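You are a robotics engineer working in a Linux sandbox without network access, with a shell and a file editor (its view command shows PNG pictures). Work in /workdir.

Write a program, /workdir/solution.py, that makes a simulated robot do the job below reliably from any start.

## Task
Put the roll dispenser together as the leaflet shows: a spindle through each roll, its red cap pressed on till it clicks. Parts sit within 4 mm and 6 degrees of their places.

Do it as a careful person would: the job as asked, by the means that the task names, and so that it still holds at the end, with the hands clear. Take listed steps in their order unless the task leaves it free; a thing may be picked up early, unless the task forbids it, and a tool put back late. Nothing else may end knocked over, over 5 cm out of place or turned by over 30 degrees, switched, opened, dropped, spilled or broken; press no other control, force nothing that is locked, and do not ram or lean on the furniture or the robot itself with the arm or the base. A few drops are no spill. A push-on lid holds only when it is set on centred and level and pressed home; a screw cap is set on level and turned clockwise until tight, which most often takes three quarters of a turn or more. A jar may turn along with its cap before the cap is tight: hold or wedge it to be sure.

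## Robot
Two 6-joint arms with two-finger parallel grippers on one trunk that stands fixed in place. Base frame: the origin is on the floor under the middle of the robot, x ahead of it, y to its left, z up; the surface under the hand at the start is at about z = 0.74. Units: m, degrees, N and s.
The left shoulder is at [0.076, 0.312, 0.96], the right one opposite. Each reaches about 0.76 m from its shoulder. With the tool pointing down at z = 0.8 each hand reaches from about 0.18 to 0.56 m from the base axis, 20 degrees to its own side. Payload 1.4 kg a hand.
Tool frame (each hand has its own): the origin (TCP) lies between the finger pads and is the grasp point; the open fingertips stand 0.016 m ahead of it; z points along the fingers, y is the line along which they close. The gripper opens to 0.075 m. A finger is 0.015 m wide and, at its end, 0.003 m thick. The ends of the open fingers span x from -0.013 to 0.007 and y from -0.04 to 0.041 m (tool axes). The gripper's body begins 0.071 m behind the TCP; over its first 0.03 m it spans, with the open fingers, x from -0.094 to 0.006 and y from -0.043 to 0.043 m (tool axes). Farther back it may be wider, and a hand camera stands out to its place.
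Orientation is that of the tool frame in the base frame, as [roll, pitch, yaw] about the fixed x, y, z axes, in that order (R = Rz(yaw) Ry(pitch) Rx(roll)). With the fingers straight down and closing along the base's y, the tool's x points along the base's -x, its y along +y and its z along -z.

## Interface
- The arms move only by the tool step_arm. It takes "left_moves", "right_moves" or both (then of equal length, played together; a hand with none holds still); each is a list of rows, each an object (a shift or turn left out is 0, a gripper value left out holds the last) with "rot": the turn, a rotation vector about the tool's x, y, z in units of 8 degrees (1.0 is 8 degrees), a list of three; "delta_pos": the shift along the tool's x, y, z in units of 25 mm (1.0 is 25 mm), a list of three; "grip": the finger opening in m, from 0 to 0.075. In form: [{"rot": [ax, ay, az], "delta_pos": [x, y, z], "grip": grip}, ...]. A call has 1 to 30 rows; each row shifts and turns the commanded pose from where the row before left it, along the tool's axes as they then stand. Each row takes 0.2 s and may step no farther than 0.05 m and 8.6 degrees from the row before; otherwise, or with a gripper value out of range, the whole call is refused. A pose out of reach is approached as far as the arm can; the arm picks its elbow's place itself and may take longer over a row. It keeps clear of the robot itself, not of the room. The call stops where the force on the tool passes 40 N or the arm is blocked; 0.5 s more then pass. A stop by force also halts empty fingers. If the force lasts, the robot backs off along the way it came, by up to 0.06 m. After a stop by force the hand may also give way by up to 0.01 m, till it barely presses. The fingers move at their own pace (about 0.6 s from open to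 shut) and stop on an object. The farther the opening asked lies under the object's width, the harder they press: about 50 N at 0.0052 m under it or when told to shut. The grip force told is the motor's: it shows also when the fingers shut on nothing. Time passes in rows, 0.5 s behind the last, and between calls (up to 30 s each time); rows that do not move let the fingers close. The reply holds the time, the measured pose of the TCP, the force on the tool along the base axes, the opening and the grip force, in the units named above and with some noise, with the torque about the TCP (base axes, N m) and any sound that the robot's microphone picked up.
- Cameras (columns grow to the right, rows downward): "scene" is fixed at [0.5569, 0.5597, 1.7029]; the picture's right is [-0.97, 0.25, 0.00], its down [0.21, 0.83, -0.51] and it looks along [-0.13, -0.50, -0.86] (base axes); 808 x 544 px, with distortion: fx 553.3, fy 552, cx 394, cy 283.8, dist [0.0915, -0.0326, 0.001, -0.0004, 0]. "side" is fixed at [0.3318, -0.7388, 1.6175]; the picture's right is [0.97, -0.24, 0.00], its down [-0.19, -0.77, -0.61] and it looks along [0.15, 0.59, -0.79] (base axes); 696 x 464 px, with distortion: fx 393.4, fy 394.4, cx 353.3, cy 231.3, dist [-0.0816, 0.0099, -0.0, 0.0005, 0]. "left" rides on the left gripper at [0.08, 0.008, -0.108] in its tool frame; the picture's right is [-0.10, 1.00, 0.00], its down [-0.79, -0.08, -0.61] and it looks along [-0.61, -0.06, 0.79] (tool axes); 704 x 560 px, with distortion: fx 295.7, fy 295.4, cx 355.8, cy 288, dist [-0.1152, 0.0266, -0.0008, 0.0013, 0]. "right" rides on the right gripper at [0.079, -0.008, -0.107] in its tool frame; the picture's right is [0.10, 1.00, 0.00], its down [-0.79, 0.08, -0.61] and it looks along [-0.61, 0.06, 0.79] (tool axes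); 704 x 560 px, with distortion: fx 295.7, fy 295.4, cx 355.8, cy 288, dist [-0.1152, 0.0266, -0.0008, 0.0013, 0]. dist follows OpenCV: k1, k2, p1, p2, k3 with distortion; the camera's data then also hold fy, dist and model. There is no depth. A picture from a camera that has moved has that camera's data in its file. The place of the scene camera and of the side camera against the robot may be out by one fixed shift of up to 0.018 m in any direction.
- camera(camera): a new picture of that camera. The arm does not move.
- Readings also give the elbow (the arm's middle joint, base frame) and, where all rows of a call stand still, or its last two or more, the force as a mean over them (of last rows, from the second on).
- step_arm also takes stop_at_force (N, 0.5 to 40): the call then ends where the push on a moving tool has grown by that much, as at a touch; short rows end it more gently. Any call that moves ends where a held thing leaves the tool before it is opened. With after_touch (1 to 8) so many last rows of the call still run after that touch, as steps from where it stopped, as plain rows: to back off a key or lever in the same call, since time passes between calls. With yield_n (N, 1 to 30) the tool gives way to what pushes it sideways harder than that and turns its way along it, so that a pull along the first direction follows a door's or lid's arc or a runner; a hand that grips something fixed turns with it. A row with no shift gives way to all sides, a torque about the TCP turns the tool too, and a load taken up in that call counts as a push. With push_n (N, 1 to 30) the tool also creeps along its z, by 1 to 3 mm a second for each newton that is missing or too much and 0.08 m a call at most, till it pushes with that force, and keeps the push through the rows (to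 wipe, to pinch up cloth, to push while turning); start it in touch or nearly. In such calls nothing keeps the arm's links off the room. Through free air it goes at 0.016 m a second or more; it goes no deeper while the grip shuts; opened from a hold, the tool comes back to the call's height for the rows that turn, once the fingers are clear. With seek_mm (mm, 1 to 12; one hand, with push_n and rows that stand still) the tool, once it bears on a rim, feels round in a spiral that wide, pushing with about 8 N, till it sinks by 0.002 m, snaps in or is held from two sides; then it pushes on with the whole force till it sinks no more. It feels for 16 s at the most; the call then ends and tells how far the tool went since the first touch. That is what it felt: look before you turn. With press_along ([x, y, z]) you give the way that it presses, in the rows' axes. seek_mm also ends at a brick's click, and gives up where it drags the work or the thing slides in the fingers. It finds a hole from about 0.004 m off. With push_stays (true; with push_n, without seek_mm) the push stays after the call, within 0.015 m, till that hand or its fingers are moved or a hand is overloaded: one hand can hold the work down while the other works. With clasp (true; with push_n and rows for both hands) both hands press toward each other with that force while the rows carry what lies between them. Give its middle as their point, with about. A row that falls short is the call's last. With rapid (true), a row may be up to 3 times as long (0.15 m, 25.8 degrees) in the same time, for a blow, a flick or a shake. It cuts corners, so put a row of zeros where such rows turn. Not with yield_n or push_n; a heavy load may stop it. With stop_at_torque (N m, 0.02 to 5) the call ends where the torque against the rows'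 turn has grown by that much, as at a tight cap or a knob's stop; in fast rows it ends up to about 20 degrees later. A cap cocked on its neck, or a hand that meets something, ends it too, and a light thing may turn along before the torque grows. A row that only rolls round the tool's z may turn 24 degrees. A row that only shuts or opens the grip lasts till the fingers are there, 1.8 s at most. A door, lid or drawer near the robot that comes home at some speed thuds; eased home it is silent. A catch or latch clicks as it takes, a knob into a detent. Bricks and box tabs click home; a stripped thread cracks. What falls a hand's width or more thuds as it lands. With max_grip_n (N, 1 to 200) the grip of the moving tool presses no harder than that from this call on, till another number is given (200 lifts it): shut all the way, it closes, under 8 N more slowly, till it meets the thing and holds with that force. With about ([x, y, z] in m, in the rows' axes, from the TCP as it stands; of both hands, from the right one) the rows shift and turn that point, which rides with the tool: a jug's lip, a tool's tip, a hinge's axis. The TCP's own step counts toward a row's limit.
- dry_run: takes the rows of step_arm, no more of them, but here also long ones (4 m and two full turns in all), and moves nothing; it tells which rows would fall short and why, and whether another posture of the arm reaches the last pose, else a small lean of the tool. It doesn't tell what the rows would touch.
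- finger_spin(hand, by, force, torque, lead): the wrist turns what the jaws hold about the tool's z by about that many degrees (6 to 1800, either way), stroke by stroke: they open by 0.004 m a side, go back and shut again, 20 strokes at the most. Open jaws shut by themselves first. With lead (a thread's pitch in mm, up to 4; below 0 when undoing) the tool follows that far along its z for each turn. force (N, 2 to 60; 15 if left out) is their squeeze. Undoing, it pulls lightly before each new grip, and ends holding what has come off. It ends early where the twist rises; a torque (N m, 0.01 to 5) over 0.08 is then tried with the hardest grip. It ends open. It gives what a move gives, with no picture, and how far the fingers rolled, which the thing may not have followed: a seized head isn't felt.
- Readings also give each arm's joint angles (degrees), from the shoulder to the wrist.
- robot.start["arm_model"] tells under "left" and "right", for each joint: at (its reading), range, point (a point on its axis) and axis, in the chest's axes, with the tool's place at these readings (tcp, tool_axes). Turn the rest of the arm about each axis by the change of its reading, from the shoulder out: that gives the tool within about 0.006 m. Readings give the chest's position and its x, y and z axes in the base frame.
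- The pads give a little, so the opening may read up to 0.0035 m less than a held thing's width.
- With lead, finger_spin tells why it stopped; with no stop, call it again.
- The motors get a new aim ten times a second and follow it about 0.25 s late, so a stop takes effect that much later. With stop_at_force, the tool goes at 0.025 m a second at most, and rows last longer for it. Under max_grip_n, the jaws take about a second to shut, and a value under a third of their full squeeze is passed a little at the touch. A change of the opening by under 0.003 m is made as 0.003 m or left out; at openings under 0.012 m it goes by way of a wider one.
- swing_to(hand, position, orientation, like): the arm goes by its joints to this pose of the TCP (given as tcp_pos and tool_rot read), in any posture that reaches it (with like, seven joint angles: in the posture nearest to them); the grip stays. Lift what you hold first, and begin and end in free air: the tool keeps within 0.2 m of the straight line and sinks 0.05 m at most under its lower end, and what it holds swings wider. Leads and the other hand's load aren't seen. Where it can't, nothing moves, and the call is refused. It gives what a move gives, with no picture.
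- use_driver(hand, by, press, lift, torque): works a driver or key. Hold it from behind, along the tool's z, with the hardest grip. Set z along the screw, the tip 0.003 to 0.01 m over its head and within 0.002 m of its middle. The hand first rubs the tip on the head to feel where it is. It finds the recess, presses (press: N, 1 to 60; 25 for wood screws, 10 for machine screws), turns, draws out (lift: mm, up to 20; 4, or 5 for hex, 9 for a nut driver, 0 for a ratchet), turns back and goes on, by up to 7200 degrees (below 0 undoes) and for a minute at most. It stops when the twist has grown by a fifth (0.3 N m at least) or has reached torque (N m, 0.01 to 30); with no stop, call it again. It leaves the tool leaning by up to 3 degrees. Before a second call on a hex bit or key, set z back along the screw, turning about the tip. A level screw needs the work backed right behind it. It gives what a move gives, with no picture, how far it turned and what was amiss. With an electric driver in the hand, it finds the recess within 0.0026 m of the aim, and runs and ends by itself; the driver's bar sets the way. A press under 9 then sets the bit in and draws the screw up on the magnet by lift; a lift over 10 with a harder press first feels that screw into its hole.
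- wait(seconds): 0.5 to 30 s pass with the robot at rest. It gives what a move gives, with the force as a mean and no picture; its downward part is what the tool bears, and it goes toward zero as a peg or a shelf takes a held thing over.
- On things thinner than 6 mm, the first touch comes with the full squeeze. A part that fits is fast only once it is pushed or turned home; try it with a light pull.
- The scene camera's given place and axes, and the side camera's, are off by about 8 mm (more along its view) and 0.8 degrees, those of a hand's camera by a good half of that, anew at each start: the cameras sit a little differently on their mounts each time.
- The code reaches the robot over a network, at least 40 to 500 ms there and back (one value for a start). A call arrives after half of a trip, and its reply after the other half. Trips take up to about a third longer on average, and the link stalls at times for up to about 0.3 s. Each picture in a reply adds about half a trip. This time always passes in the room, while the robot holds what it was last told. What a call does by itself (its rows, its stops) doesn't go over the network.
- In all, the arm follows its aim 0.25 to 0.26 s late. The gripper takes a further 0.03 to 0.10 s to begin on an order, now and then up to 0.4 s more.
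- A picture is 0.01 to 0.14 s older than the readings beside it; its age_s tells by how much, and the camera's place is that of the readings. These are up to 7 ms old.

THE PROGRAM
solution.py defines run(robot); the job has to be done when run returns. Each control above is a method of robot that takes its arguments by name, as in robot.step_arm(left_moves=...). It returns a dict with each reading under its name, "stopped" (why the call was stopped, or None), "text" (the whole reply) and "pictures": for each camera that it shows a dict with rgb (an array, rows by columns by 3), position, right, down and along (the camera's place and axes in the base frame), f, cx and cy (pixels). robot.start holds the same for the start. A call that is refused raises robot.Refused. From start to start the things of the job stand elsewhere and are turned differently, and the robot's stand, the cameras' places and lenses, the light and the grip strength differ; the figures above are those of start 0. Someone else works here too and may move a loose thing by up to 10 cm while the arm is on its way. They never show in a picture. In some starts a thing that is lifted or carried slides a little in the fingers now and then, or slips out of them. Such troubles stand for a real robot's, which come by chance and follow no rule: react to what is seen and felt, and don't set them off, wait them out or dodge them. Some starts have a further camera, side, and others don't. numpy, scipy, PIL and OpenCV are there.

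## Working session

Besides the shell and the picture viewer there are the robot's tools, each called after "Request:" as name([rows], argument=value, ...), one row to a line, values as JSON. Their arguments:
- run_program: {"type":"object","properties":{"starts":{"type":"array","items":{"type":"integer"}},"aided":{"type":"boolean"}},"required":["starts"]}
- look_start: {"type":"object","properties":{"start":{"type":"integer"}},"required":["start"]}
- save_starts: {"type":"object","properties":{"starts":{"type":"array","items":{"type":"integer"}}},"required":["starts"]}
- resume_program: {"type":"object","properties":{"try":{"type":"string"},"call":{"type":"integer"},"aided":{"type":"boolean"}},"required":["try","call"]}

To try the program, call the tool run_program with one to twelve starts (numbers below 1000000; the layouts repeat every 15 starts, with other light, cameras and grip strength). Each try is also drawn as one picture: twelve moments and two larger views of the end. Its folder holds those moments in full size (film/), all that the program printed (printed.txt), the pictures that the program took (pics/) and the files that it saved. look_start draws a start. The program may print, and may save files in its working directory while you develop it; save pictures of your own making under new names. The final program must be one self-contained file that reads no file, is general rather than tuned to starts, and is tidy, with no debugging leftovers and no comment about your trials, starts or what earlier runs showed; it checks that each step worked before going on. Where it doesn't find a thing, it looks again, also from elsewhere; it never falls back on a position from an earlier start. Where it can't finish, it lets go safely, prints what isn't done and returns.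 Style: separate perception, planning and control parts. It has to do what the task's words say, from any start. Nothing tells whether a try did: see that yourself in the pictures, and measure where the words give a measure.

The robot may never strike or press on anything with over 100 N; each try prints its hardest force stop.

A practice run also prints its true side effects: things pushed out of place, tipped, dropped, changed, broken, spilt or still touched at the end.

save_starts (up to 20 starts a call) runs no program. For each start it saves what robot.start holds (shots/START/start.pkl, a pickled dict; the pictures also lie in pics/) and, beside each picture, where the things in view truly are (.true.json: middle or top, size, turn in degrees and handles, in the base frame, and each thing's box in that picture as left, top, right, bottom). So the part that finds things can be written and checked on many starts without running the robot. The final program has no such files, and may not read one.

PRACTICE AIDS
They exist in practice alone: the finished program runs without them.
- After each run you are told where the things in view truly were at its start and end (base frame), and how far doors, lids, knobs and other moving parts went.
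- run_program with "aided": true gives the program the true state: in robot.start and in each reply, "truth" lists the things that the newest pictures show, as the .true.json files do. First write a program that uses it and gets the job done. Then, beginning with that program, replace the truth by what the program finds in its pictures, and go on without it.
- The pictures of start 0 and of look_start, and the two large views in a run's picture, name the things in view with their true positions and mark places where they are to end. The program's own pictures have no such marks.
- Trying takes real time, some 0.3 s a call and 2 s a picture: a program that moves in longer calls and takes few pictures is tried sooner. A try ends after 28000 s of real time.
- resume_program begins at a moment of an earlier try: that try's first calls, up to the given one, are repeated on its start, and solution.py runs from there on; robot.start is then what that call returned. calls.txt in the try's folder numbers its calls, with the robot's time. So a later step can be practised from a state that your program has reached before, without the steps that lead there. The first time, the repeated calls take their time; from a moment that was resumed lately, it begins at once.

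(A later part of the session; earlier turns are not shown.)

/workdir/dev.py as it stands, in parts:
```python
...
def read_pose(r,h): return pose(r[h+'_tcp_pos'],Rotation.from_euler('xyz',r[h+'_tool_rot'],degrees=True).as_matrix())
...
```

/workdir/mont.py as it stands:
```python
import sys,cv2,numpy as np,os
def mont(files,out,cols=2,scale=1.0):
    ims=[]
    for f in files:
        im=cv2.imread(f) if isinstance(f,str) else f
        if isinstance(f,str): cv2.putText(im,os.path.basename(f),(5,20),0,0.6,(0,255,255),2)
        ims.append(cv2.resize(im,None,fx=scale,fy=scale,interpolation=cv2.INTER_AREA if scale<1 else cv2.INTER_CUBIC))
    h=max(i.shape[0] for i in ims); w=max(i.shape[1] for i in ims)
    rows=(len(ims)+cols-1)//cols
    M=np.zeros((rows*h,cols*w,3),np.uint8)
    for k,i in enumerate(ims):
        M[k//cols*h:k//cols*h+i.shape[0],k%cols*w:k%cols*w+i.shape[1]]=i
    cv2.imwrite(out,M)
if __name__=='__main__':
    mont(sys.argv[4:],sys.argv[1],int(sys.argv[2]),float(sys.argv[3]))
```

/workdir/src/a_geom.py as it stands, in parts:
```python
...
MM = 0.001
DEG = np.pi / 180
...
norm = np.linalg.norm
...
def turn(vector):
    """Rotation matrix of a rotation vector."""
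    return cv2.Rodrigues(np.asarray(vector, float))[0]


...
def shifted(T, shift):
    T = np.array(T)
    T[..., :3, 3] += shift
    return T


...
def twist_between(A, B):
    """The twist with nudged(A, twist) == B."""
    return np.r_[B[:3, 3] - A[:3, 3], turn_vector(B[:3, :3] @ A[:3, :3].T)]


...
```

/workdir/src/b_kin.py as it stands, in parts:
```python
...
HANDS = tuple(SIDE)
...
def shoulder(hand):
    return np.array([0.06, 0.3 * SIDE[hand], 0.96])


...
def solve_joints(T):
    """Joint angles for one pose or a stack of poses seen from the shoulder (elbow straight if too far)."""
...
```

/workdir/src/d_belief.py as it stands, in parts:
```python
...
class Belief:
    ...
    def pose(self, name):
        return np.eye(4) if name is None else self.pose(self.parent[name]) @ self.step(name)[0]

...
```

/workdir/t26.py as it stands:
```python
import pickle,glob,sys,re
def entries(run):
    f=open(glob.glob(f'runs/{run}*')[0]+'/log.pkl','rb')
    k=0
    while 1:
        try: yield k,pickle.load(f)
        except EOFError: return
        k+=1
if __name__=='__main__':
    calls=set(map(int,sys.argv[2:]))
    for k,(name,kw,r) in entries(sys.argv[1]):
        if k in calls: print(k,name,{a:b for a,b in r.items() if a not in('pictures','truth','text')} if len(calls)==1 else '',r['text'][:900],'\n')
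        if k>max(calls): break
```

```bash
cd /workdir && cat src/g_plan.py src/d_belief.py
```

```text
# ======================================================================================
# Planning: clearance and ways through the air
# ======================================================================================
FAR = 0.03
HAND_BALLS = ((-0.044, 0, -0.08), (0.06, 0, -0.11))


@functools.lru_cache(maxsize=None)
def hand_skin():
    """Points on the shut hand, the way that each goes as it opens, and the margin that each keeps."""
    shape = gripper_shape(20)
    fine, coarse = shape.skin(5 * MM), shape.skin(16 * MM)
    points = np.vstack([fine[fine[:, 2] > -0.025], coarse[coarse[:, 2] <= -0.025]])
    points = np.vstack([points[shape.distance(points) > -1 * MM], WRIST_IN_TOOL])
    way = np.outer(np.sign(points[:, 1]) * (points[:, 2] > -0.06), EY / 2)
    return points - 0.02 * way, way, np.r_[0.007 * ramp(-points[:-1, 2], 0.0, 0.07), 0.055]


@functools.lru_cache(maxsize=None)
def thing_skin(shape):
    return shape.skin(0.016 if min(shape.high - shape.low) > 0.05 else 0.01)


class Space:
    """The table, the known things and the other arm at each of the given postures, as obstacles for one hand."""

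    def __init__(self, belief, hand, skip=(), postures=()):
        self.belief, self.hand, other = belief, hand, OTHER[hand]
        solids = [(belief.shapes[name], belief.pose(name), 0.015 if name == 'leaflet' else 0.0)
                  for name in belief.known() if name not in skip and belief.parent[name] != hand]
        solids.append((mount_shape(), np.eye(4), 0.0))
        solids += [(belief.gripper(other), belief.tool_at(other, q), 0.008) for q in postures]
        self.arm = np.reshape([belief.balls(other, q) for q in postures], (-1, 3))
        self.hands = np.reshape([apply(belief.tool_at(other, q), HAND_BALLS) for q in postures], (-1, 3))
        self.solids = [(shape, inverse(T), margin) for shape, T, margin in solids]
        boxes = np.array([apply(T, lattice(*zip(s.low - margin, s.high + margin))) for s, T, margin in solids])
        self.lows, self.highs = boxes.min(1), boxes.max(1)

    def gaps(self, poses, points, margins=0.0, table=1.0, far=FAR):
        """For each pose, how far its points stay from everything (far at most); table scales the height."""
        poses = np.reshape(poses, (-1, 4, 4))
        world = poses[:, :3, :3] @ points.T + poses[:, :3, 3:]
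        margins = np.broadcast_to(margins, len(points))
        gaps = np.minimum((world[:, 2] - TABLE - margins).min(1) * table, far)
        low, high = world - margins - far, world + margins + far
        overlap = (low.min((0, 2)) < self.highs) & (high.max((0, 2)) > self.lows)
        for k in np.flatnonzero(overlap.all(1)):
            shape, back, margin = self.solids[k]
            near = ((low < self.highs[k, :, None]) & (high > self.lows[k, :, None])).all(1) & (gaps[:, None] > 0)
            which, point = np.nonzero(near)
            if len(which):
                np.minimum.at(gaps, which, shape.distance(apply(back, world[which, :, point])) - margins[point] - margin)
        for centre in self.arm:
            if norm(np.clip(centre, low.min((0, 2)), high.max((0, 2))) - centre) < ARM_RADIUS:
                gaps = np.minimum(gaps, (norm(world - centre[:, None], axis=1) - margins).min(1) - ARM_RADIUS - 0.01)
        return gaps

    def hand_gaps(self, tools, opening, table=1.0, far=FAR):
        points, way, margins = hand_skin()
        return self.gaps(tools, points + opening * way, margins, table, far)

    def moving_gaps(self, joints, opening):
        """The same at these joint angles, for the hand, what it holds, and its arm against the other one."""
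        belief, load = self.belief, self.belief.load(self.hand)
        tools = np.array([belief.tool_at(self.hand, q) for q in joints])
        gaps = self.hand_gaps(tools, opening)
        if load:
            gaps = np.minimum(gaps, self.gaps(tools @ belief.local[load], thing_skin(belief.shapes[load])))
        arms = np.array([belief.balls(self.hand, q) for q in joints])
        apart = norm(arms[:, :, None] - np.vstack([self.arm, self.hands]), axis=3).min((1, 2), initial=1.0)
        return np.minimum(gaps, apart - 2 * ARM_RADIUS - 0.01)


def joint_line(a, b, step=4 * DEG):
    return np.linspace(a, b, int(np.abs((b - a) * (1.3, 1.3, 1, 1, 1, 0.7)).max() / step) + 2)[1:]


def plan_way(belief, hand, goal, opening):
    """Joint angles to go through toward the goal, over the things; None if there is no clear way."""
    space, start = Space(belief, hand, postures=[belief.joints(OTHER[hand])]), belief.joints(hand)

    def raised(q, angle):
        q = q + np.array([0, -1.2, 0.2, 1, 0, 0]) * angle * DEG
        q[3] = min(q[3], JOINT_HIGH[3] - 3 * DEG + belief.local[f'joints {hand}'][3])
        return q
    ends, best = space.moving_gaps([start, goal], opening), (-np.inf, None)
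    if ends[1] < min(ends[0], 0):
        return None
    for up, down in sorted(itertools.product((0, 6, 14, 26), repeat=2), key=sum):
        corners = [start] + [raised(q, angle) for q, angle in ((start, up), (goal, down)) if angle] + [goal]
        way = np.vstack([joint_line(a, b) for a, b in zip(corners, corners[1:])])
        steps = np.arange(len(way))
        needed = np.minimum(np.minimum(ends[0] + 2 * MM * steps, ends[1] + 2 * MM * steps[::-1]) - 3 * MM, 0.025)
        found = space.moving_gaps(way, opening)
        if (found >= needed).all():
            return corners[1:]
        if (found >= np.minimum(needed, 0.008)).all() and (found - needed).min() > best[0]:
            best = (found - needed).min(), corners[1:]
    return best[1]


def plan_view(belief, hands, targets, rays, distances, postures=()):
    """A hand and a pose of its tool from which its camera sees the targets, the first along one of the rays."""
    rolls = np.array([turn(EZ * roll * DEG) for roll in range(0, 360, 20)])
    aims = np.array([facing(unit((u, v, 1))).T for u, v in ((0, -0.5), (0, -0.25), (0.5, -0.45), (-0.5, -0.45))])
    turns = (np.array([facing(ray) for ray in rays])[:, None, None] @ rolls[:, None] @ aims).reshape(len(rays), -1, 3, 3)
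    cameras = np.tile(np.eye(4), (len(distances), *turns.shape[:2], 1, 1))
    cameras[..., :3, :3] = turns
    cameras[..., :3, 3] = targets[0] - np.multiply.outer(distances, rays)[:, :, None]
    cameras = cameras.reshape(-1, 4, 4)
    points = (targets - cameras[:, None, :3, 3]) @ cameras[:, :3, :3]
    u, v = np.abs(points[..., 0] / points[..., 2]), points[..., 1] / points[..., 2]
    hidden = (points[..., 2] < 0.05) | (u > 1.05) | (v < -0.9) | (v > np.maximum(u - 0.5, -0.2))
    entries = []
    for hand in hands:
        tools = cameras @ inverse(belief.local[f'camera {hand}'])
        q, room = belief.joints_for(hand, tools)
        costs = 6 * hidden.mean(1) + 2 * ramp(room, 12 * DEG, 2 * DEG) + 0.5 * norm(q - belief.joints(hand), axis=1)
        space = Space(belief, hand, postures=postures)
        for k in [k for k in np.argsort(costs) if room[k] > 2 * DEG][:150]:
            if space.moving_gaps([q[k]], OPEN)[0] > 0.025:
                entries.append((costs[k], hand, tools[k]))
                break
    return min(entries, key=lambda entry: entry[0])[1:] if entries else None


def facing(ray):
    """A rotation that turns z into the ray."""
    side = unit(np.cross(ray, EX if abs(ray[0]) < 0.8 else EY))
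    return np.c_[side, np.cross(ray, side), ray]


def downward(azimuths, tilts):
    """Rays that slant down by these tilts from the vertical, toward these azimuths."""
    return np.array([turn(EZ * azimuth) @ turn(EY * -tilt * DEG) @ -EZ for azimuth in azimuths for tilt in tilts])


# ======================================================================================
# Planning: grasps
# ======================================================================================
def grasp_pose(along, pitch, flip, depth):
    """The tool in the frame of a long thing that it takes from above; the pitch leans it toward +x."""
    R = turn(EY * pitch) @ turn(EZ * np.pi * flip) @ TOOL_DOWN
    return pose(EX * along - R[:, 2] * depth, R)


def backed(tool, distance):
    """The tool drawn back along its fingers."""
    return tool @ pose(EZ * -distance)


HOVER = 0.065
# One end of a transfer: its choices, each a row of poses of the thing (the first is where the fingers
# close or open), what each choice costs, the fingers' opening, and what may be touched.
Station = namedtuple('Station', 'places costs opening skip')
Grasps = namedtuple('Grasps', 'poses costs')
Choice = namedtuple('Choice', 'cost hand grasp picks')


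def tools_at(station, grasps):
    """Tool poses by grasp, choice and step; the last two steps lead away along the fingers."""
    tools = station.places @ np.reshape(grasps, (-1, 1, 1, 4, 4))
    return np.concatenate([tools, backed(tools[:, :, :1], 0.03), backed(tools[:, :, :1], HOVER)], 2)


def reach_costs(belief, hand, tools, leeway):
    room = belief.joints_for(hand, tools)[1].min(-1) + leeway * 2.5 * DEG
    return np.where(room > 2 * DEG, 2 * ramp(room, 10 * DEG, 2 * DEG) ** 2, np.inf)


def cheapest(space, station, tools, costs, limit, leeway):
    """The cost and number of the station's best choice, with its clearance counted in."""
    best, order = (np.inf, None), np.argsort(costs)
    for batch in np.split(order, range(6, len(order), 6)):
        batch = batch[costs[batch] < min(limit, best[0] - 0.5)]
        if not len(batch):
            break
        gaps = space.hand_gaps(tools[batch, 0], station.opening, 2.5, 0.008) + leeway * 2 * MM
        for k, gap in sorted(zip(batch, gaps), key=lambda entry: costs[entry[0]] + narrowness(entry[1])):
            if costs[k] + narrowness(gap) < min(limit, best[0]):
                gap = min(gap, space.hand_gaps(tools[k, 1:], station.opening, 2.5, 0.008).min() + leeway * 2 * MM)
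                best = min(best, (costs[k] + narrowness(gap), k), key=lambda entry: entry[0])
    return best


def narrowness(gap):
    return 3 * ramp(gap, 6.5 * MM, 1.5 * MM) ** 2 if gap > 1.5 * MM else np.inf


def choose_grasp(belief, hands, grasps, stations, leeway=False, enough=8):
    """The hand, the grasp and the choice at each station that cost the least together, or None.

    With leeway, the margins that a first plan keeps may be used up.
    """
    entries, best = [], Choice(np.inf, None, None, None)
    tools = [tools_at(station, grasps.poses) for station in stations]
    for hand in hands:
        costs = [station.costs + reach_costs(belief, hand, T, leeway) for station, T in zip(stations, tools)]
        spaces = [Space(belief, hand, station.skip) for station in stations]
        bounds = grasps.costs + sum(c.min(1) for c in costs)
        entries += [(bounds[g], g, hand, costs, spaces) for g in np.flatnonzero(np.isfinite(bounds))]
    for total, g, hand, costs, spaces in sorted(entries, key=lambda entry: entry[0])[:80]:
        enough -= best.hand is not None
        if total >= best.cost - 0.1 or enough < 0:
            break
        picks = []
        for station, T, c, space in zip(stations, tools, costs, spaces):
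            if total < best.cost:
                total -= c[g].min()
                cost, k = cheapest(space, station, T[g], c[g], best.cost - total, leeway)
                total, picks = total + cost, picks + [k]
        if total < best.cost:
            best = Choice(total, hand, grasps.poses[g], picks)
    return best if best.hand else None


def one_grasp(grasp):
    return Grasps(grasp[None], np.zeros(1))


def keep_grasp(belief, hand, grasp, stations):
    return choose_grasp(belief, [hand], one_grasp(grasp), stations, leeway=True)


def grasps_of(alongs, pitches, depth, along_unit=30):
    """All grasps at these places (mm) and pitches (degrees); those in the middle and upright cost least."""
    table = lattice(alongs, pitches, (0, 1))
    poses = np.array([grasp_pose(along * MM, pitch * DEG, flip, depth) for along, pitch, flip in table])
    return Grasps(poses, (table[:, 0] / along_unit) ** 2 + (table[:, 1] / 30) ** 2)


def usual_grasps(grasps):
    """The cheapest grasp of each orientation."""
    poses = grasps.poses[np.argsort(grasps.costs)]
    return poses[np.sort(np.unique(poses[:, :3, :3].round(3) + 0.0, axis=0, return_index=True)[1])]


def round_station(rows, costs, opening, skip, most_lean, lifts=(0,)):
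    """Any of these rows of poses, with the hand leaning sideways by up to so many degrees, if need be a little high."""
    table = lattice(range(len(rows)), np.linspace(-1, 1, 2 * (most_lean // 6) + 1) * most_lean, lifts)
    places = [shifted(np.array(rows[int(k)]) @ spun(EX * lean * DEG), EZ * lift * MM) for k, lean, lift in table]
    costs = np.array(costs)[table[:, 0].astype(int)] + 2 * (table[:, 1] / max(most_lean, 1)) ** 2 + (table[:, 2] / 4) ** 2
    return Station(np.array(places), costs, opening, skip)


def upright_grasp(local):
    """The tool as seen from the round thing in it, rolled about the thing's axis till it stands above."""
    grasp = inverse(local)
    return spun(EX * -np.arctan2(grasp[1, 2], -grasp[2, 2])) @ grasp
# ======================================================================================
# Perception: the estimate of where everything is
# ======================================================================================
ROLLS = ('green roll', 'white roll', 'brown roll')
SPINDLES = ('spindle 1', 'spindle 2', 'spindle 3')
CAPS = ('cap 1', 'cap 2', 'cap 3')
THINGS = ('leaflet', 'frame', 'rest', *ROLLS, 'bar', *SPINDLES, *CAPS)
FIXED_CAMERAS = ('scene', 'side')
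ARM_SLACK = spread(0.9, 0.13)


def make_shapes():
    return {'frame': frame_shape(), 'rest': rest_shape(), 'bar': bar_shape(), 'leaflet': leaflet_shape(),
            **dict(zip(ROLLS, map(roll_shape, (GREEN, PALE, BROWN)))),
            **dict.fromkeys(SPINDLES, spindle_shape()), **dict.fromkeys(CAPS, cap_shape())}


def stance(name):
    """How a thing lies on the table, as its pose over the origin."""
    if name in SPINDLES:
        return pose((0, 0, TABLE + 0.010), turn(EY * -1.8 * DEG))
    return pose((0, 0, TABLE + (0.022 if name in ROLLS else 0.0137 if name in CAPS else 0.011 if name == 'bar' else 0)))


def lying(shift, yaw):
    """Covariance of a thing on the table whose place (mm) and turn (degrees) are uncertain."""
    return spread((shift, shift, 0.4), (0.15, 0.15, yaw))


def grip_play(local, shift, angle):
    """Covariance of a held thing that may have slid and turned about the grasp point."""
    carry = twist_carry(local[:3, 3])
    return carry @ spread(shift, angle) @ carry.T


class Belief:
    """A tree of uncertain poses with one joint covariance (an iterated Kalman filter).

    Each arm has a shoulder, offsets of its joints' readings, some slack at the tool, which is
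    forgotten as the arm moves, and a camera. A thing hangs on the table, a hand or another thing.
    """

    def __init__(self):
        names = [f'{part} {hand}' for hand in HANDS for part in ('shoulder', 'joints', 'camera')]
        names += [*HANDS, *THINGS, *(f'camera {name}' for name in FIXED_CAMERAS)]
        self.slot = {name: slice(6 * k, 6 * k + 6) for k, name in enumerate(names)}
        self.cov = np.zeros((6 * len(names),) * 2)
        self.parent, self.local, self.read_joints, self.lost_at = {}, {}, {}, {}
        self.table_top, self.mouth_votes = None, dict.fromkeys(CAPS, 0.0)
        self.opening = dict.fromkeys(HANDS, OPEN)
        self.shapes = make_shapes()
        for hand in HANDS:
            self.put(f'shoulder {hand}', None, pose(shoulder(hand)), spread(3, 0.4))
            self.put(f'joints {hand}', f'shoulder {hand}', np.zeros(6), np.eye(6) * (2.2 * DEG) ** 2)
            self.put(hand, f'joints {hand}', np.eye(4), ARM_SLACK)

    def put(self, name, parent, local, cov):
        """Sets a pose anew, with its covariance in the parent's axes."""
        slot = self.slot[name]
        self.parent[name], self.local[name] = parent, local
        self.cov[slot], self.cov[:, slot] = 0, 0
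        self.cov[slot, slot] = cov

    def snapshot(self):
        return dict(self.parent), dict(self.local), self.cov.copy()

    def restore(self, snapshot):
        self.parent, self.local, self.cov = (part.copy() for part in snapshot)

    def loosen(self, name, cov):
        self.cov[self.slot[name], self.slot[name]] += cov

    def forget(self, name):
        """What hangs on a forgotten thing is known again once that is found."""
        if self.knows(name):
            self.lost_at[name] = self.pose(name)[:3, 3]
        self.parent.pop(name, None)
        self.mouth_votes[name] = 0.0

    def play(self, name, wide):
        """How far a thing may have crept since it was last seen or, if wide, have been nudged."""
        if self.parent[name] is None:
            return lying(12 if name == 'frame' else 8, 5) if wide else spread((0.2, 0.2, 0.05), (0.02, 0.02, 0.08))
        if self.parent[name] in HANDS:
            return grip_play(self.local[name], *(((7, 0.5, 5), (1.5, 7, 1)) if wide else ((0.4, 0.1, 0.4), (0.1, 0.4, 0.1))))
        if wide:
            return spread((5, 0.5, 0.5), 0.3) if name in (*ROLLS, 'bar') else spread((8, 2, 2), 1.0)
        return spread((0.5, 0.1, 0.1), 0.05)

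    def grasped(self, name, hand):
        """The closing jaws centre a thing between them and square it to their faces."""
        T = self.relative(name, hand)[0]
        if name != 'frame':
            along, across = unit(T[:3, 0] * (1, 0, 1)), EY if T[1, 1] > 0 else -EY
            T = pose(T[:3, 3] * (1, 0, 1), np.c_[along, across, np.cross(along, across)])
        self.put(name, hand, T, grip_play(T, (1.5, 0.5, 1.5), (0.7, 1.0, 0.5)))

    def laid_down(self, name):
        T = self.pose(name)
        self.put(name, None, flat_pose(*T[:2, 3], 0, heading(T)) @ stance(name), lying(3, 2))

    def seated(self, names, cradle):
        """The one of these things that sits on a cradle's axis, or None."""
        fitted = [name for name in names if self.parent.get(name) == 'frame']
        return next((name for name in fitted if norm(self.local[name][1:3, 3] - (CRADLES[cradle], AXIS_HEIGHT)) < 0.006), None)

    def load(self, hand):
        """The thing that the hand carries, or None."""
        return next(iter(self.children(hand)), None)

    def knows(self, name):
        return name is None or name in self.parent and self.knows(self.parent[name])

    def known(self):
        return [name for name in THINGS if self.knows(name)]

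    def children(self, name):
        return [child for child in self.known() if self.parent[child] == name]

    def set_reading(self, hand, tool):
        """Takes the tool's pose as the motors tell it."""
        q = solve_joints(shifted(tool, -shoulder(hand)))
        way = norm((q - self.read_joints.get(hand, q)) * (1, 1, 1, 0.5, 0.5, 0.2))
        self.read_joints[hand] = q
        if way > 0.1 * DEG:
            kept, slot = 0.9 * np.exp(-way / 0.25), self.slot[hand]
            self.local[hand] = nudged(np.eye(4), kept * twist_between(np.eye(4), self.local[hand]))
            self.cov[slot] *= kept
            self.cov[:, slot] *= kept
            self.loosen(hand, (1 - kept ** 2) * ARM_SLACK)
            self.loosen(f'joints {hand}', np.eye(6) * min(way, 0.5) * (0.04 * DEG) ** 2)

    def joints(self, hand):
        return self.read_joints[hand] + self.local[f'joints {hand}']

    def step(self, name):
        """A pose in its parent's frame, and the twist of it that each of its six states gives."""
        if not name.startswith('joints'):
            return self.local[name], np.eye(6)
        T, points, axes = chain(self.joints(name.split()[1]))
        return T, np.vstack([np.cross(axes, T[:3, 3] - points).T, axes.T])

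    def pose(self, name):
        return np.eye(4) if name is None else self.pose(self.parent[name]) @ self.step(name)[0]

    def locate(self, name):
        """A pose in the base frame, and its twist as a linear function of the state."""
        if name is None:
            return np.eye(4), np.zeros((6, len(self.cov)))
        outer, J = self.locate(self.parent[name])
        local, own = self.step(name)
        T = outer @ local
        J = twist_carry(T[:3, 3] - outer[:3, 3]) @ J
        J[:, self.slot[name]] += twist_turn(outer[:3, :3]) @ own
        return T, J

    def relative(self, name, base):
        """The same, seen from another pose of the tree."""
        (T, J), (B, K) = self.locate(name), self.locate(base)
        return inverse(B) @ T, twist_turn(B[:3, :3].T) @ (J - twist_carry(T[:3, 3] - B[:3, 3]) @ K)

    def expected(self, name, base):
        T, H = self.relative(name, base)
        return T, H @ self.cov @ H.T

    def surprise(self, name, camera, sighting):
        """Squared Mahalanobis distance of a sighting from what is expected."""
        T, cov = self.expected(name, camera)
        miss = sighting.weights @ twist_between(T, sighting.pose) + sighting.rest
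        return miss @ np.linalg.solve(sighting.weights @ cov @ sighting.weights.T + np.eye(6), miss)

    def learn(self, name, camera, sighting):
        before, change = dict(self.local), np.zeros(len(self.cov))
        for _ in range(3):
            T, H = self.relative(name, camera)
            H = sighting.weights @ H
            miss = sighting.weights @ twist_between(T, sighting.pose) + sighting.rest
            gain = np.linalg.solve(H @ self.cov @ H.T + np.eye(6), H @ self.cov).T
            change = gain @ (miss + H @ change)
            for key, value in before.items():
                step = change[self.slot[key]]
                self.local[key] = value + step if value.ndim == 1 else nudged(value, step)
        self.cov -= gain @ H @ self.cov
        self.cov = (self.cov + self.cov.T) / 2

    # ---- the arms as they truly stand ----
    def joints_for(self, hand, tools):
        """True joint angles that bring the tool to these poses, and the room that they leave."""
        tools = np.asarray(tools)
        q = solve_joints(inverse(self.pose(f'shoulder {hand}')) @ tools @ inverse(self.local[hand]))
        room = np.minimum(joint_room(q - self.local[f'joints {hand}']), (q[..., 2] - ELBOW_KINK - 10 * DEG) / 2)
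        return q, np.minimum(room, (mount_gap(tools) - 5 * MM) * 0.4 * DEG / MM)

    def tool_at(self, hand, q):
        return self.pose(f'shoulder {hand}') @ chain(q)[0] @ self.local[hand]

    def balls(self, hand, q):
        return apply(self.pose(f'shoulder {hand}'), arm_balls(chain(q)[1]))

    def gripper(self, hand):
        return gripper_shape(round(self.opening[hand] / MM))
```

```bash
cd /workdir && cat > t28.py <<'E'
from dev import *
from t26 import entries
rows=[]
for d in sorted(glob.glob('runs/01[1-9]_start*')):
    last=None
    for k,(name,kw,r) in entries(d[5:]):
        if name=='step_arm':
            for h in HANDS:
                m=kw.get(h+'_moves')
                if m and len(m)>2:
                    T=shifted(read_pose(last,h),-shoulder(h)); qs=[solve_joints(T)]
                    for row in m:
                        T=T@pose(np.array(row['delta_pos'])*0.025,turn(np.array(row['rot'])*8*DEG)); qs.append(solve_joints(T))
                    dq=np.abs(np.diff(qs,axis=0))/DEG
                    st=r['stopped']
                    rows.append((dq[:,:3].max(),d[5:],k,h,len(m),dq.max(0).round(1),dq[-1].round(1),round(r['time']-last['time'],1),(st or '')[:60], (np.array(qs[-1])/DEG).round()))
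        if name!='camera': last=r
rows.sort(key=lambda e:-e[0])
for i,r in enumerate(rows):
    if i<14 or r[-2]: print(i,*r[1:])
print(len(rows))
E
python3 t28.py; grep -n "^  21[5-9]\|^  23[0-3]" runs/011_start16/trace.txt | cut -c1-220
```

```text
0 011_start16 265 left 4 [ 0.2 14.1 26.7 12.   0.7  1.9] [ 0.2  6.7 12.9  5.9  0.4  1. ] 1.8  [ 37.  30. 111.  14.  28.  46.]
1 012_start30 205 right 3 [ 2.3 12.5 24.2 12.4  0.2  2.4] [ 1.8  7.  13.2  6.7  0.1  1.8] 1.5  [-20.  46.  85.  57.  17. -65.]
2 011_start20 325 right 3 [ 2.6  9.6 18.1  7.4  0.6  2.7] [ 2.6  9.6 18.1  7.4  0.6  2.7] 1.3  [-16.  62.  51.  79.  22. -60.]
3 012_start36 271 left 9 [ 2.4 10.8 17.9  5.1  0.2  0.6] [1.3 5.5 9.2 2.6 0.1 0.2] 2.8  [ 25.   4. 142.  39.   1.  76.]
4 011_start20 487 right 6 [ 1.4  6.4 17.8 19.1  2.   0.3] [0.  5.7 1.1 4.6 0.  0. ] 3.8  [-10.  56.  54.  59.   2.  11.]
5 012_start40 101 left 6 [ 3.6  9.9 15.7  5.8  0.1  1.5] [ 3.6  9.9 15.7  5.8  0.1  1.5] 4.1  [  23.   62.   45.   74.    2. -109.]
6 012_start33 278 left 7 [ 2.4  9.2 15.7  6.6  2.5  9. ] [ 2.4  9.2 15.7  6.6  2.5  9. ] 3.6  [ 35.  63.  48.  77. -10.  23.]
7 012_start33 214 left 4 [ 2.3 11.5 15.5 16.1  4.8 14.8] [ 1.8  9.3 12.5 13.1  3.8 12. ] 1.9  [-11.   9. 124.  17. -41.  57.]
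8 012_start33 121 right 5 [ 1.5  8.7 15.4  5.2  0.2  0.1] [ 1.   5.8 10.3  3.5  0.1  0. ] 1.6  [ -5.  21. 120.  45.  33. 104.]
9 012_start33 284 right 3 [ 3.3  9.5 15.2  9.   1.9  3.1] [ 3.3  9.5 15.2  9.   1.9  3.1] 1.2  [28. 39. 85. 39. 31. 64.]
10 011_start18 99 right 6 [ 2.   8.6 14.5  5.6  0.1  1.6] [1.3 5.6 9.6 3.7 0.1 1. ] 1.9  [ -2.  15. 128.  38.  33.  97.]
11 012_start35 310 left 9 [ 4.5  8.6 14.5  9.2  2.3  7.2] [0.7 6.  0.8 7.3 0.4 1.1] 3.3 stopped in row 9 (left hand): the arm was blocked; the comma [-47.  22. 126.   0. -22. -32.]
12 012_start30 482 left 7 [ 1.4  7.4 14.4  5.7  5.8  5.1] [ 1.4  7.4 14.4  5.7  5.8  5.1] 4.2  [16. 57. 54. 60. -3. 56.]
13 012_start35 380 right 5 [ 1.   7.7 14.4 13.2  1.3  0.2] [ 1.   7.7 14.3 12.9  1.3  0.2] 3.4  [-7. 42. 83. 36.  2.  8.]
1553 012_start33 88 left 5 [0.  1.3 1.1 2.1 0.  0. ] [0.  1.  1.1 2.1 0.  0. ] 1.8 stopped in row 5 (left hand): the held thing left the tool;  [11. 44. 79. 58. -0. 78.]
2019 011_start16 217 right 3 [0.1 0.  0.3 1.8 0.3 0.1] [0.1 0.  0.3 1.8 0.3 0.1] 1.7 stopped in row 3 (right hand): the arm was blocked; the comm [57. 58. 64. 18. 11. 14.]
2026 011_start16 245 right 3 [0.1 0.  0.3 1.8 0.3 0.1] [0.1 0.  0.3 1.8 0.3 0.1] 1.6 stopped in row 3 (right hand): the arm was blocked; the comm [57. 57. 64. 19. 10. 14.]
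2028 011_start16 232 right 3 [0.1 0.  0.3 1.8 0.3 0.1] [0.1 0.  0.3 1.8 0.3 0.1] 1.7 stopped in row 3 (right hand): the arm was blocked; the comm [57. 57. 64. 18. 10. 14.]
2107 011_start16 232 left 3 [0.1 0.1 0.1 1.4 1.  0.2] [0.1 0.1 0.1 1.4 1.  0.2] 1.7 stopped in row 3 (right hand): the arm was blocked; the comm [ 26.  52.  77.  61. -10.  45.]
2109 011_start16 245 left 3 [0.1 0.1 0.1 1.4 1.  0.2] [0.1 0.1 0.1 1.4 1.  0.2] 1.6 stopped in row 3 (right hand): the arm was blocked; the comm [26. 51. 78. 61. -9. 45.]
2110 011_start16 217 left 3 [0.1 0.1 0.1 1.4 1.  0.2] [0.1 0.1 0.1 1.4 1.  0.2] 1.7 stopped in row 3 (right hand): the arm was blocked; the comm [ 27.  54.  75.  63. -11.  44.]
2118
227:  215 t382 press_cap>push_on>exert L n2 at[440 434 783] F[ 6 14 -1] w26.8 lead[ 0  0 -1  0  1 -1] push12 on frame [-122.   -44.3   35. ] [57.3  0.   1.4]  
228:  215 t382 press_cap>push_on>exert R n3 at[360 188 787] F[ -6 -12   0] w26.7 lead[0 0 0 0 0 0] push12   
229:  216 t383 press_cap>push_on>exert L n2 at[441 433 785] F[ 2 16  0] w26.8 lead[ 1  0  0 -1  1 -1] push16 on frame [-120.6  -43.1   36.4] [57.3 -0.2  1.7]  
230:  216 t383 press_cap>push_on>exert R n3 at[361 190 789] F[ -9 -20  -1] w26.7 lead[0 0 0 0 0 0] push16   
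231:  218 t386 press_cap>push_on>exert L n3 at[445 441 780] F[0 1 0] w26.8 lead[0 0 0 0 0 0] push0 on frame [-129.9  -41.    31.9] [57.3 -0.7 -0.8]  
232:  218 t386 press_cap>push_on>exert R n3 at[355 178 784] F[ 0 -1  0] w26.6 lead[0 0 0 0 0 0] push0   
233:  219 t388 press_cap>push_on>exert L n1 at[445 440 780] F[0 2 0] w26.8 lead[0 0 0 0 0 0] push0 on frame [-129.6  -41.2   31.9] [57.3 -0.7 -0.8]  
234:  219 t388 press_cap>push_on>exert R n1 at[355 178 784] F[ 0 -1  0] w26.6 lead[0 0 0 0 0 0] push0   
247:  230 t404 press_cap>push_on>exert L n2 at[441 435 784] F[ 7 13  0] w26.7 lead[ 1  0  0 -3  2  0] push12 on frame [-123.3  -43.6   36.1] [57.3 -0.5  0.9]  
248:  230 t404 press_cap>push_on>exert R n3 at[360 190 791] F[ -6 -15  -3] w26.6 lead[0 0 0 3 0 0] push12   
249:  231 t405 press_cap>push_on>exert L n2 at[440 433 784] F[ 7 18 -1] w26.7 lead[ 1  0 -1 -3  2  0] push16 on frame [-121.3  -43.9   35.6] [57.3 -0.6  1.1]  
250:  231 t405 press_cap>push_on>exert R n3 at[360 191 792] F[ -7 -20  -1] w26.6 lead[0 0 0 3 0 0] push16   
251:  233 t408 press_cap>push_on>exert L n3 at[446 441 780] F[0 2 0] w26.6 lead[0 0 0 0 0 0] push0 on frame [-130.5  -40.5   32. ] [57.3 -1.  -1.4]  
252:  233 t408 press_cap>push_on>exert R n3 at[356 179 787] F[ 0  0 -1] w26.6 lead[0 0 0 0 0 0] push0   
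```

```bash
cd /workdir && sed -n 218,275p runs/011_start16/trace.txt | grep -v LOOK | cut -c1-190 | tail -32; for s in 011_start16 011_start19 011_start20 011_start23 012_start30 012_start32 012_start33 012_start35 012_start36; do echo $s $(grep "push_on>exert L" runs/$s/trace.txt | grep -i "snap\|click" | sed 's/.*push\([0-9]*\) .*/\1/'); done
```

```text
  228 t401 press_cap>push_on>exert L n2 at[442 438 785] F[2 4 1] w26.8 lead[ 0  0  0 -3  2  0] push4 on frame [-126.1  -43.2   36.7] [57.3 -0.3  0.3]  
  228 t401 press_cap>push_on>exert R n3 at[359 188 788] F[ 0 -2 -1] w26.6 lead[0 0 0 3 0 0] push4   
  229 t402 press_cap>push_on>exert L n2 at[441 436 785] F[2 8 0] w26.8 lead[ 0  0 -1 -3  2  0] push8 on frame [-124.6  -43.1   36.9] [57.3 -0.4  0.5]  
  229 t402 press_cap>push_on>exert R n3 at[359 189 790] F[-2 -7 -2] w26.6 lead[0 0 0 3 0 0] push8   
  230 t404 press_cap>push_on>exert L n2 at[441 435 784] F[ 7 13  0] w26.7 lead[ 1  0  0 -3  2  0] push12 on frame [-123.3  -43.6   36.1] [57.3 -0.5  0.9]  
  230 t404 press_cap>push_on>exert R n3 at[360 190 791] F[ -6 -15  -3] w26.6 lead[0 0 0 3 0 0] push12   
  231 t405 press_cap>push_on>exert L n2 at[440 433 784] F[ 7 18 -1] w26.7 lead[ 1  0 -1 -3  2  0] push16 on frame [-121.3  -43.9   35.6] [57.3 -0.6  1.1]  
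  231 t405 press_cap>push_on>exert R n3 at[360 191 792] F[ -7 -20  -1] w26.6 lead[0 0 0 3 0 0] push16   
  233 t408 press_cap>push_on>exert L n3 at[446 441 780] F[0 2 0] w26.6 lead[0 0 0 0 0 0] push0 on frame [-130.5  -40.5   32. ] [57.3 -1.  -1.4]  
  233 t408 press_cap>push_on>exert R n3 at[356 179 787] F[ 0  0 -1] w26.6 lead[0 0 0 0 0 0] push0   
  234 t409 press_cap>push_on>exert L n1 at[446 441 780] F[1 2 0] w26.6 lead[0 0 0 0 0 0] push0 on frame [-130.5  -40.5   32. ] [57.3 -1.  -1.3]  
  234 t409 press_cap>push_on>exert R n1 at[356 179 787] F[0 0 0] w26.6 lead[0 0 0 0 0 0] push0   
  235 t411 fit_cap>press_cap>line L n3 at[442 454 786] F[-1 -1  1] w26.6 lead[ 0  0  0 -2  1  0] push0 on frame [-141.1  -48.1   37.9] [57.2  0.2  2.7]  
  237 t414 fit_cap>press_cap>line L n3 at[446 455 785] F[ 4  3 -1] w26.6 lead[ 0 -1  0 -3  2  0] push0 on frame [-144.   -44.2   37.3] [57.3 -0.1  1. ]  
  238 t415 settle_load>settle>line L n1 at[447 458 787] F[ 0  1 -1] w26.6 lead[ 0 -1  0 -3  2  0] push0 on frame [-146.9  -44.1   38.5] [57.3  0.1 -0.1]  
  239 t417 press_cap>push_on>line L n5 at[444 445 787] F[ 2  4 -1] w26.6 lead[ 0 -1  1 -2  1  0] push0 on frame [-134.6  -43.1   39. ] [57.3 -0.2 -1.1]  
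  240 t419 push_on>feel_for>line L n5 at[443 444 789] F[2 2 0] w26.6 lead[ 0  0  1 -3  1  0] push0 on frame [-133.   -43.4   40.8] [57.3 -0.  -0.8]  
  241 t420 press_cap>push_on>exert L n2 at[441 437 789] F[5 5 0] w26.6 lead[ 0  0  0 -3  3  0] push4 on frame [-125.7  -43.3   40.7] [57.3  0.   0.8]  
  241 t420 press_cap>push_on>exert R n3 at[358 187 790] F[ 0 -4 -2] w26.6 lead[0 0 0 2 0 0] push4   
  242 t421 press_cap>push_on>exert L n2 at[442 436 788] F[4 9 0] w26.6 lead[ 0  0  0 -3  3  0] push8 on frame [-124.7  -42.8   40.1] [57.3 -0.2  0.7]  
  242 t421 press_cap>push_on>exert R n3 at[359 189 791] F[ -4 -11  -3] w26.6 lead[0 0 0 3 0 0] push8   
  243 t423 press_cap>push_on>exert L n2 at[441 435 788] F[ 5 14 -1] w26.6 lead[ 0 -1  0 -3  3  0] push12 on frame [-123.3  -42.8   39.9] [57.3 -0.4  1. ]  
  243 t423 press_cap>push_on>exert R n3 at[359 191 793] F[ -5 -14  -2] w26.6 lead[0 0 0 3 0 0] push12   
  244 t424 press_cap>push_on>exert L n2 at[441 433 788] F[ 4 17 -1] w26.6 lead[ 1  0  0 -3  3  0] push16 on frame [-121.4  -42.8   39.9] [57.3 -0.5  1.1]  
  244 t424 press_cap>push_on>exert R n3 at[359 192 795] F[ -2 -12  -1] w26.6 lead[0 0 0 2 0 0] push16   
  246 t428 press_cap>push_on>exert L n3 at[442 435 786] F[1 0 0] w26.6 lead[0 0 0 0 0 0] push0 on frame [-124.2  -41.7   37.6] [57.3 -0.6 -0.1]  
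  246 t428 press_cap>push_on>exert R n3 at[357 185 792] F[ 1 -1  0] w26.6 lead[0 0 0 0 0 0] push0   
  247 t428 press_cap>push_on>exert L n1 at[442 435 786] F[0 1 0] w26.6 lead[0 0 0 0 0 0] push0 on frame [-124.2  -41.7   37.6] [57.3 -0.6 -0.1]  
  247 t428 press_cap>push_on>exert R n1 at[357 185 792] F[ 1  0 -1] w26.6 lead[0 0 0 0 0 0] push0   
  248 t430 press_cap>let_go>grip L n1 at[439 431 787] F[0 0 0] w41.6 lead[ 0  0  0 -1  1  0] push0   
  249 t431 let_go>back_off>line L n5 at[439 437 850] F[-2 -1  0] w41.6 lead[ 0 -1  1 -2  1  0] push0   
  250 t432 fit_cap>let_go>grip R n1 at[359 191 794] F[ 2  1 -1] w41.6 lead[0 0 0 2 0 0] push0   
011_start16 12 16
011_start19 21 21 16
011_start20 21 21 12
011_start23 26 16 12
012_start30 26 26 21
012_start32 21 16 26
012_start33 12 26 26
012_start35 21 12 12
012_start36 26 16 16
```

```bash
cd /workdir && cat > t29.py <<'E'
from dev import *
from t26 import entries
rows=[]
for d in sorted(glob.glob('runs/01[1-9]_start*')):
    cmd={}
    for k,(name,kw,r) in entries(d[5:]):
        if name=='start': cmd={h:read_pose(r,h) for h in HANDS}
        if name=='step_arm':
            for h in HANDS:
                m=kw.get(h+'_moves')
                if m:
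                    T=cmd[h]
                    for row in m: T=T@pose(np.array(row['delta_pos'])*0.025,turn(np.array(row['rot'])*8*DEG))
                    cmd[h]=T
                    tw=twist_between(read_pose(r,h),T)
                    if 'start30' not in d and (len(kw)>1 or r['stopped']): rows.append((norm(tw[:3])/MM,norm(tw[3:])/DEG,d[5:],k,h,len(m),round(norm(r[h+'_wrist_force'])),(r['stopped'] or '')[:50]))
            if r['stopped']: cmd={h:read_pose(r,h) for h in HANDS}
rows.sort(key=lambda e:-e[0])
for i,r in enumerate(rows):
    if i<22 or r[-1]: print(i,'%.0f mm %.1f deg'%r[:2],*r[2:])
E
python3 t29.py
```

```text
0 130 mm 29.2 deg 011_start16 217 right 3 2 stopped in row 3 (right hand): the arm was blocked
1 119 mm 26.3 deg 011_start16 232 right 3 1 stopped in row 3 (right hand): the arm was blocked
2 114 mm 25.0 deg 011_start16 245 right 3 1 stopped in row 3 (right hand): the arm was blocked
3 102 mm 23.7 deg 011_start20 294 left 3 22 
4 97 mm 24.7 deg 011_start16 217 left 3 2 stopped in row 3 (right hand): the arm was blocked
5 96 mm 22.3 deg 011_start23 256 right 2 26 
6 95 mm 24.0 deg 012_start36 223 right 3 31 
7 94 mm 22.3 deg 011_start20 265 left 3 26 
8 91 mm 24.2 deg 012_start33 347 right 2 30 
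9 91 mm 23.9 deg 012_start33 301 right 3 33 
10 87 mm 21.9 deg 011_start16 232 left 3 2 stopped in row 3 (right hand): the arm was blocked
11 87 mm 19.5 deg 011_start16 216 right 3 22 
12 84 mm 20.9 deg 012_start35 252 left 3 24 
13 81 mm 20.5 deg 011_start16 245 left 3 2 stopped in row 3 (right hand): the arm was blocked
14 80 mm 21.4 deg 011_start23 256 left 2 29 
15 79 mm 18.1 deg 011_start20 293 left 2 21 
16 78 mm 18.0 deg 011_start23 255 right 2 19 
17 77 mm 17.2 deg 011_start16 244 right 3 12 
18 77 mm 19.4 deg 012_start36 222 right 3 24 
19 77 mm 16.7 deg 011_start16 231 right 3 22 
20 74 mm 19.5 deg 012_start33 346 right 2 25 
21 74 mm 19.0 deg 012_start33 300 right 3 25 
299 5 mm 0.6 deg 012_start35 310 left 9 1 stopped in row 9 (left hand): the arm was blocked;
379 3 mm 0.3 deg 012_start33 88 left 5 3 stopped in row 5 (left hand): the held thing left 
```

```bash
cd /workdir && cat > t29.py <<'E'
from dev import *
from t26 import entries
rows=[]
for d in sorted(glob.glob('runs/01[1-9]_start*')):
    cmd={}
    for k,(name,kw,r) in entries(d[5:]):
        if name=='start': cmd={h:read_pose(r,h) for h in HANDS}
        if name=='step_arm':
            for h in HANDS:
                m=kw.get(h+'_moves')
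                if m:
                    T=cmd[h]
                    for row in m: T=T@pose(np.array(row['delta_pos'])*0.025,turn(np.array(row['rot'])*8*DEG))
                    cmd[h]=T
                    now=read_pose(last if r['stopped'] else r,h)
                    tw=twist_between(now,T); dq=solve_joints(shifted(T,-shoulder(h)))-solve_joints(shifted(now,-shoulder(h)))
                    if 'start30' not in d and (len(kw)>1): rows.append((norm(tw[:3])/MM,norm(tw[3:])/DEG,d[5:],k,h,len(m),(dq/DEG).round(1),(solve_joints(shifted(T,-shoulder(h)))/DEG).round(),round(norm(r[h+'_wrist_force'])),(r['stopped'] or '')[:50]))
            if r['stopped']: cmd={h:read_pose(r,h) for h in HANDS}
        last=r
rows.sort(key=lambda e:-e[0])
for i,r in enumerate(rows):
    if i<16 or r[-1]: print(i,'%.0f mm %.1f deg'%r[:2],*r[2:])
E
python3 t29.py; python3 t26.py 011_start16 217 245 | grep -i "force\|stop\|heard\|time"
```

```text
0 116 mm 25.8 deg 011_start16 217 right 3 [  0.6  -0.5  -1.7 -23.3   3.5  -0.1] [57. 57. 63.  0. 13. 13.] 2 stopped in row 3 (right hand): the arm was blocked
1 106 mm 23.5 deg 011_start16 245 right 3 [  0.6  -0.6  -1.5 -20.9   3.6   0.3] [58. 56. 63.  3. 13. 14.] 1 stopped in row 3 (right hand): the arm was blocked
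2 106 mm 23.0 deg 011_start16 232 right 3 [  0.5  -0.5  -2.1 -20.    3.7   0.3] [58. 57. 63.  3. 13. 14.] 1 stopped in row 3 (right hand): the arm was blocked
3 102 mm 23.7 deg 011_start20 294 left 3 [ -0.7  -0.8  -1.2 -20.3  -7.2  -0.4] [-48.  34. 112. -22. -27. -29.] 22 
4 96 mm 22.3 deg 011_start23 256 right 2 [  2.5  -0.6  -0.5 -12.1  15.7   0.2] [51. 68. 51. -2. 40. 61.] 26 
5 95 mm 24.0 deg 012_start36 223 right 3 [  2.4  -0.4  -0.8 -14.6  17.1   0. ] [44. 66. 49. 36. 50. 60.] 31 
6 94 mm 22.3 deg 011_start20 265 left 3 [ -0.9  -0.6  -1.3 -17.9  -9.2  -0.3] [-42.  40. 101. -13. -32. -35.] 26 
7 91 mm 24.2 deg 012_start33 347 right 2 [  1.6  -0.6  -0.9 -14.5  17.3   0.1] [ 39.  36. 103.   2.  46.  55.] 30 
8 91 mm 23.9 deg 012_start33 301 right 3 [  1.9  -0.4  -1.  -12.6  18.4   0.3] [36. 47. 83. 16. 48. 59.] 33 
9 87 mm 19.5 deg 011_start16 216 right 3 [  0.4  -0.3  -1.2 -17.7   2.6  -0.1] [57. 57. 64.  6. 12. 13.] 22 
10 87 mm 22.0 deg 011_start16 217 left 3 [ -1.4   0.7   1.2  17.3 -11.2  -0.5] [ 26.  54.  76.  76. -19.  43.] 2 stopped in row 3 (right hand): the arm was blocked
11 84 mm 20.9 deg 012_start35 252 left 3 [ -1.2  -1.   -0.3 -16.4 -10.3  -0.2] [-38.  43.  94.  -3. -38. -43.] 24 
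12 80 mm 21.4 deg 011_start23 256 left 2 [ -2.2   0.3   0.5   9.  -19.4  -0.4] [ 28.  49.  84.  62. -30.  74.] 29 
13 79 mm 18.1 deg 011_start20 293 left 2 [ -0.5  -0.6  -0.9 -15.5  -5.6  -0.1] [-48.  34. 113. -17. -25. -29.] 21 
14 78 mm 19.2 deg 011_start16 245 left 3 [ -1.4   0.4   1.   15.1 -10.    0. ] [ 25.  51.  79.  72. -16.  45.] 2 stopped in row 3 (right hand): the arm was blocked
15 78 mm 18.0 deg 011_start23 255 right 2 [  2.1  -0.6   0.  -10.2  12.7   0.1] [50. 68. 51.  1. 37. 61.] 19 
18 77 mm 19.3 deg 011_start16 232 left 3 [ -1.4   0.7   0.5  15.5 -10.2  -0.1] [ 25.  53.  78.  73. -17.  44.] 2 stopped in row 3 (right hand): the arm was blocked
217 step_arm  time: 384.8
left_wrist_force: [0.8, 2.3, -0.1]
left_finger_force: 58.6
right_wrist_force: [-0.6, -1.8, -1.0]
right_finger_force: 58.8
stops so far: 1
stopped in row 3 (right hand): the arm was bl 
245 step_arm  time: 425.6
left_wrist_force: [0.1, 2.1, -1.3]
left_finger_force: 59.2
right_wrist_force: [0.9, -0.6, -0.8]
right_finger_force: 59.4
heard: snap
stops so far: 3
stopped in row 3 (right hand):  
```

```bash
cd /workdir && cat > t30.py <<'E'
from dev import *
from t26 import entries
run,call,h=sys.argv[1],int(sys.argv[2]),sys.argv[3]
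for k,(name,kw,r) in entries(run):
    if k==call:
        T=read_pose(last,h)
        print(solve_joints(shifted(T,-shoulder(h)))/DEG, T[:3,3])
        for row in kw[h+'_moves']:
            T=T@pose(np.array(row['delta_pos'])*0.025,turn(np.array(row['rot'])*8*DEG)); print(solve_joints(shifted(T,-shoulder(h)))/DEG, (T[:3,3]/MM).round(), round(norm(row['delta_pos'])*25), round(norm(row['rot'])*8,1))
        print(r['time']-last['time']); break
    last=r
E
python3 t30.py 012_start35 310 left; python3 t30.py 012_start36 271 left; ls runs/012_start35/film
```

```text
[-14.85  74.2   27.62  69.57 -38.19 -83.83] [0.58 0.09 0.81]
[-19.35  65.63  42.09  60.42 -35.91 -76.65] [558.  58. 821.] 41 2.2
[-23.66  57.63  55.49  51.88 -33.72 -69.76] [530.  31. 829.] 41 2.0
[-27.8   50.02  68.21  43.76 -31.62 -63.16] [496.  10. 836.] 41 1.9
[-31.76  42.73  80.38  36.   -29.61 -56.82] [458.  -5. 841.] 41 1.9
[-35.58  35.72  92.07  28.54 -27.66 -50.71] [418. -14. 843.] 41 1.9
[-39.28  28.93 103.36  21.34 -25.77 -44.8 ] [378. -17. 844.] 41 2.0
[-42.87  22.32 114.34  14.35 -23.94 -39.05] [337. -15. 843.] 41 2.0
[-46.39  15.85 125.06   7.53 -22.14 -33.43] [297.  -7. 840.] 41 2.2
[-47.07  21.82 125.87   0.28 -21.79 -32.37] [299. -16. 809.] 32 0.4
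3.300000000000068
[39.29 69.71 33.93 69.72 -0.39 79.69] [0.51 0.61 0.81]
[36.88 58.93 51.78 64.65 -0.15 79.12] [492. 570. 826.] 42 3.6
[34.86 49.82 66.88 60.35  0.05 78.64] [471. 534. 833.] 42 3.0
[33.07 41.82 80.15 56.56  0.23 78.23] [446. 501. 837.] 42 2.7
[31.46 34.58 92.15 53.13  0.39 77.85] [417. 470. 838.] 42 2.4
[ 29.96  27.9  103.25  49.96   0.54  77.51] [387. 441. 837.] 42 2.2
[ 28.55  21.63 113.66  46.97   0.68  77.2 ] [355. 414. 833.] 42 2.1
[ 27.2   15.69 123.55  44.13   0.81  76.91] [321. 389. 828.] 42 2.0
[ 25.9    9.99 133.03  41.4    0.93  76.64] [287. 365. 821.] 42 1.9
[ 24.63   4.49 142.2   38.75   1.04  76.39] [251. 344. 812.] 42 1.8
2.7999999999999545
00_0s.png
01_30s.png
02_84s.png
03_116s.png
04_146s.png
05_210s.png
06_262s.png
07_361s.png
08_447s.png
09_530s.png
10_686s.png
11_725s.png
```

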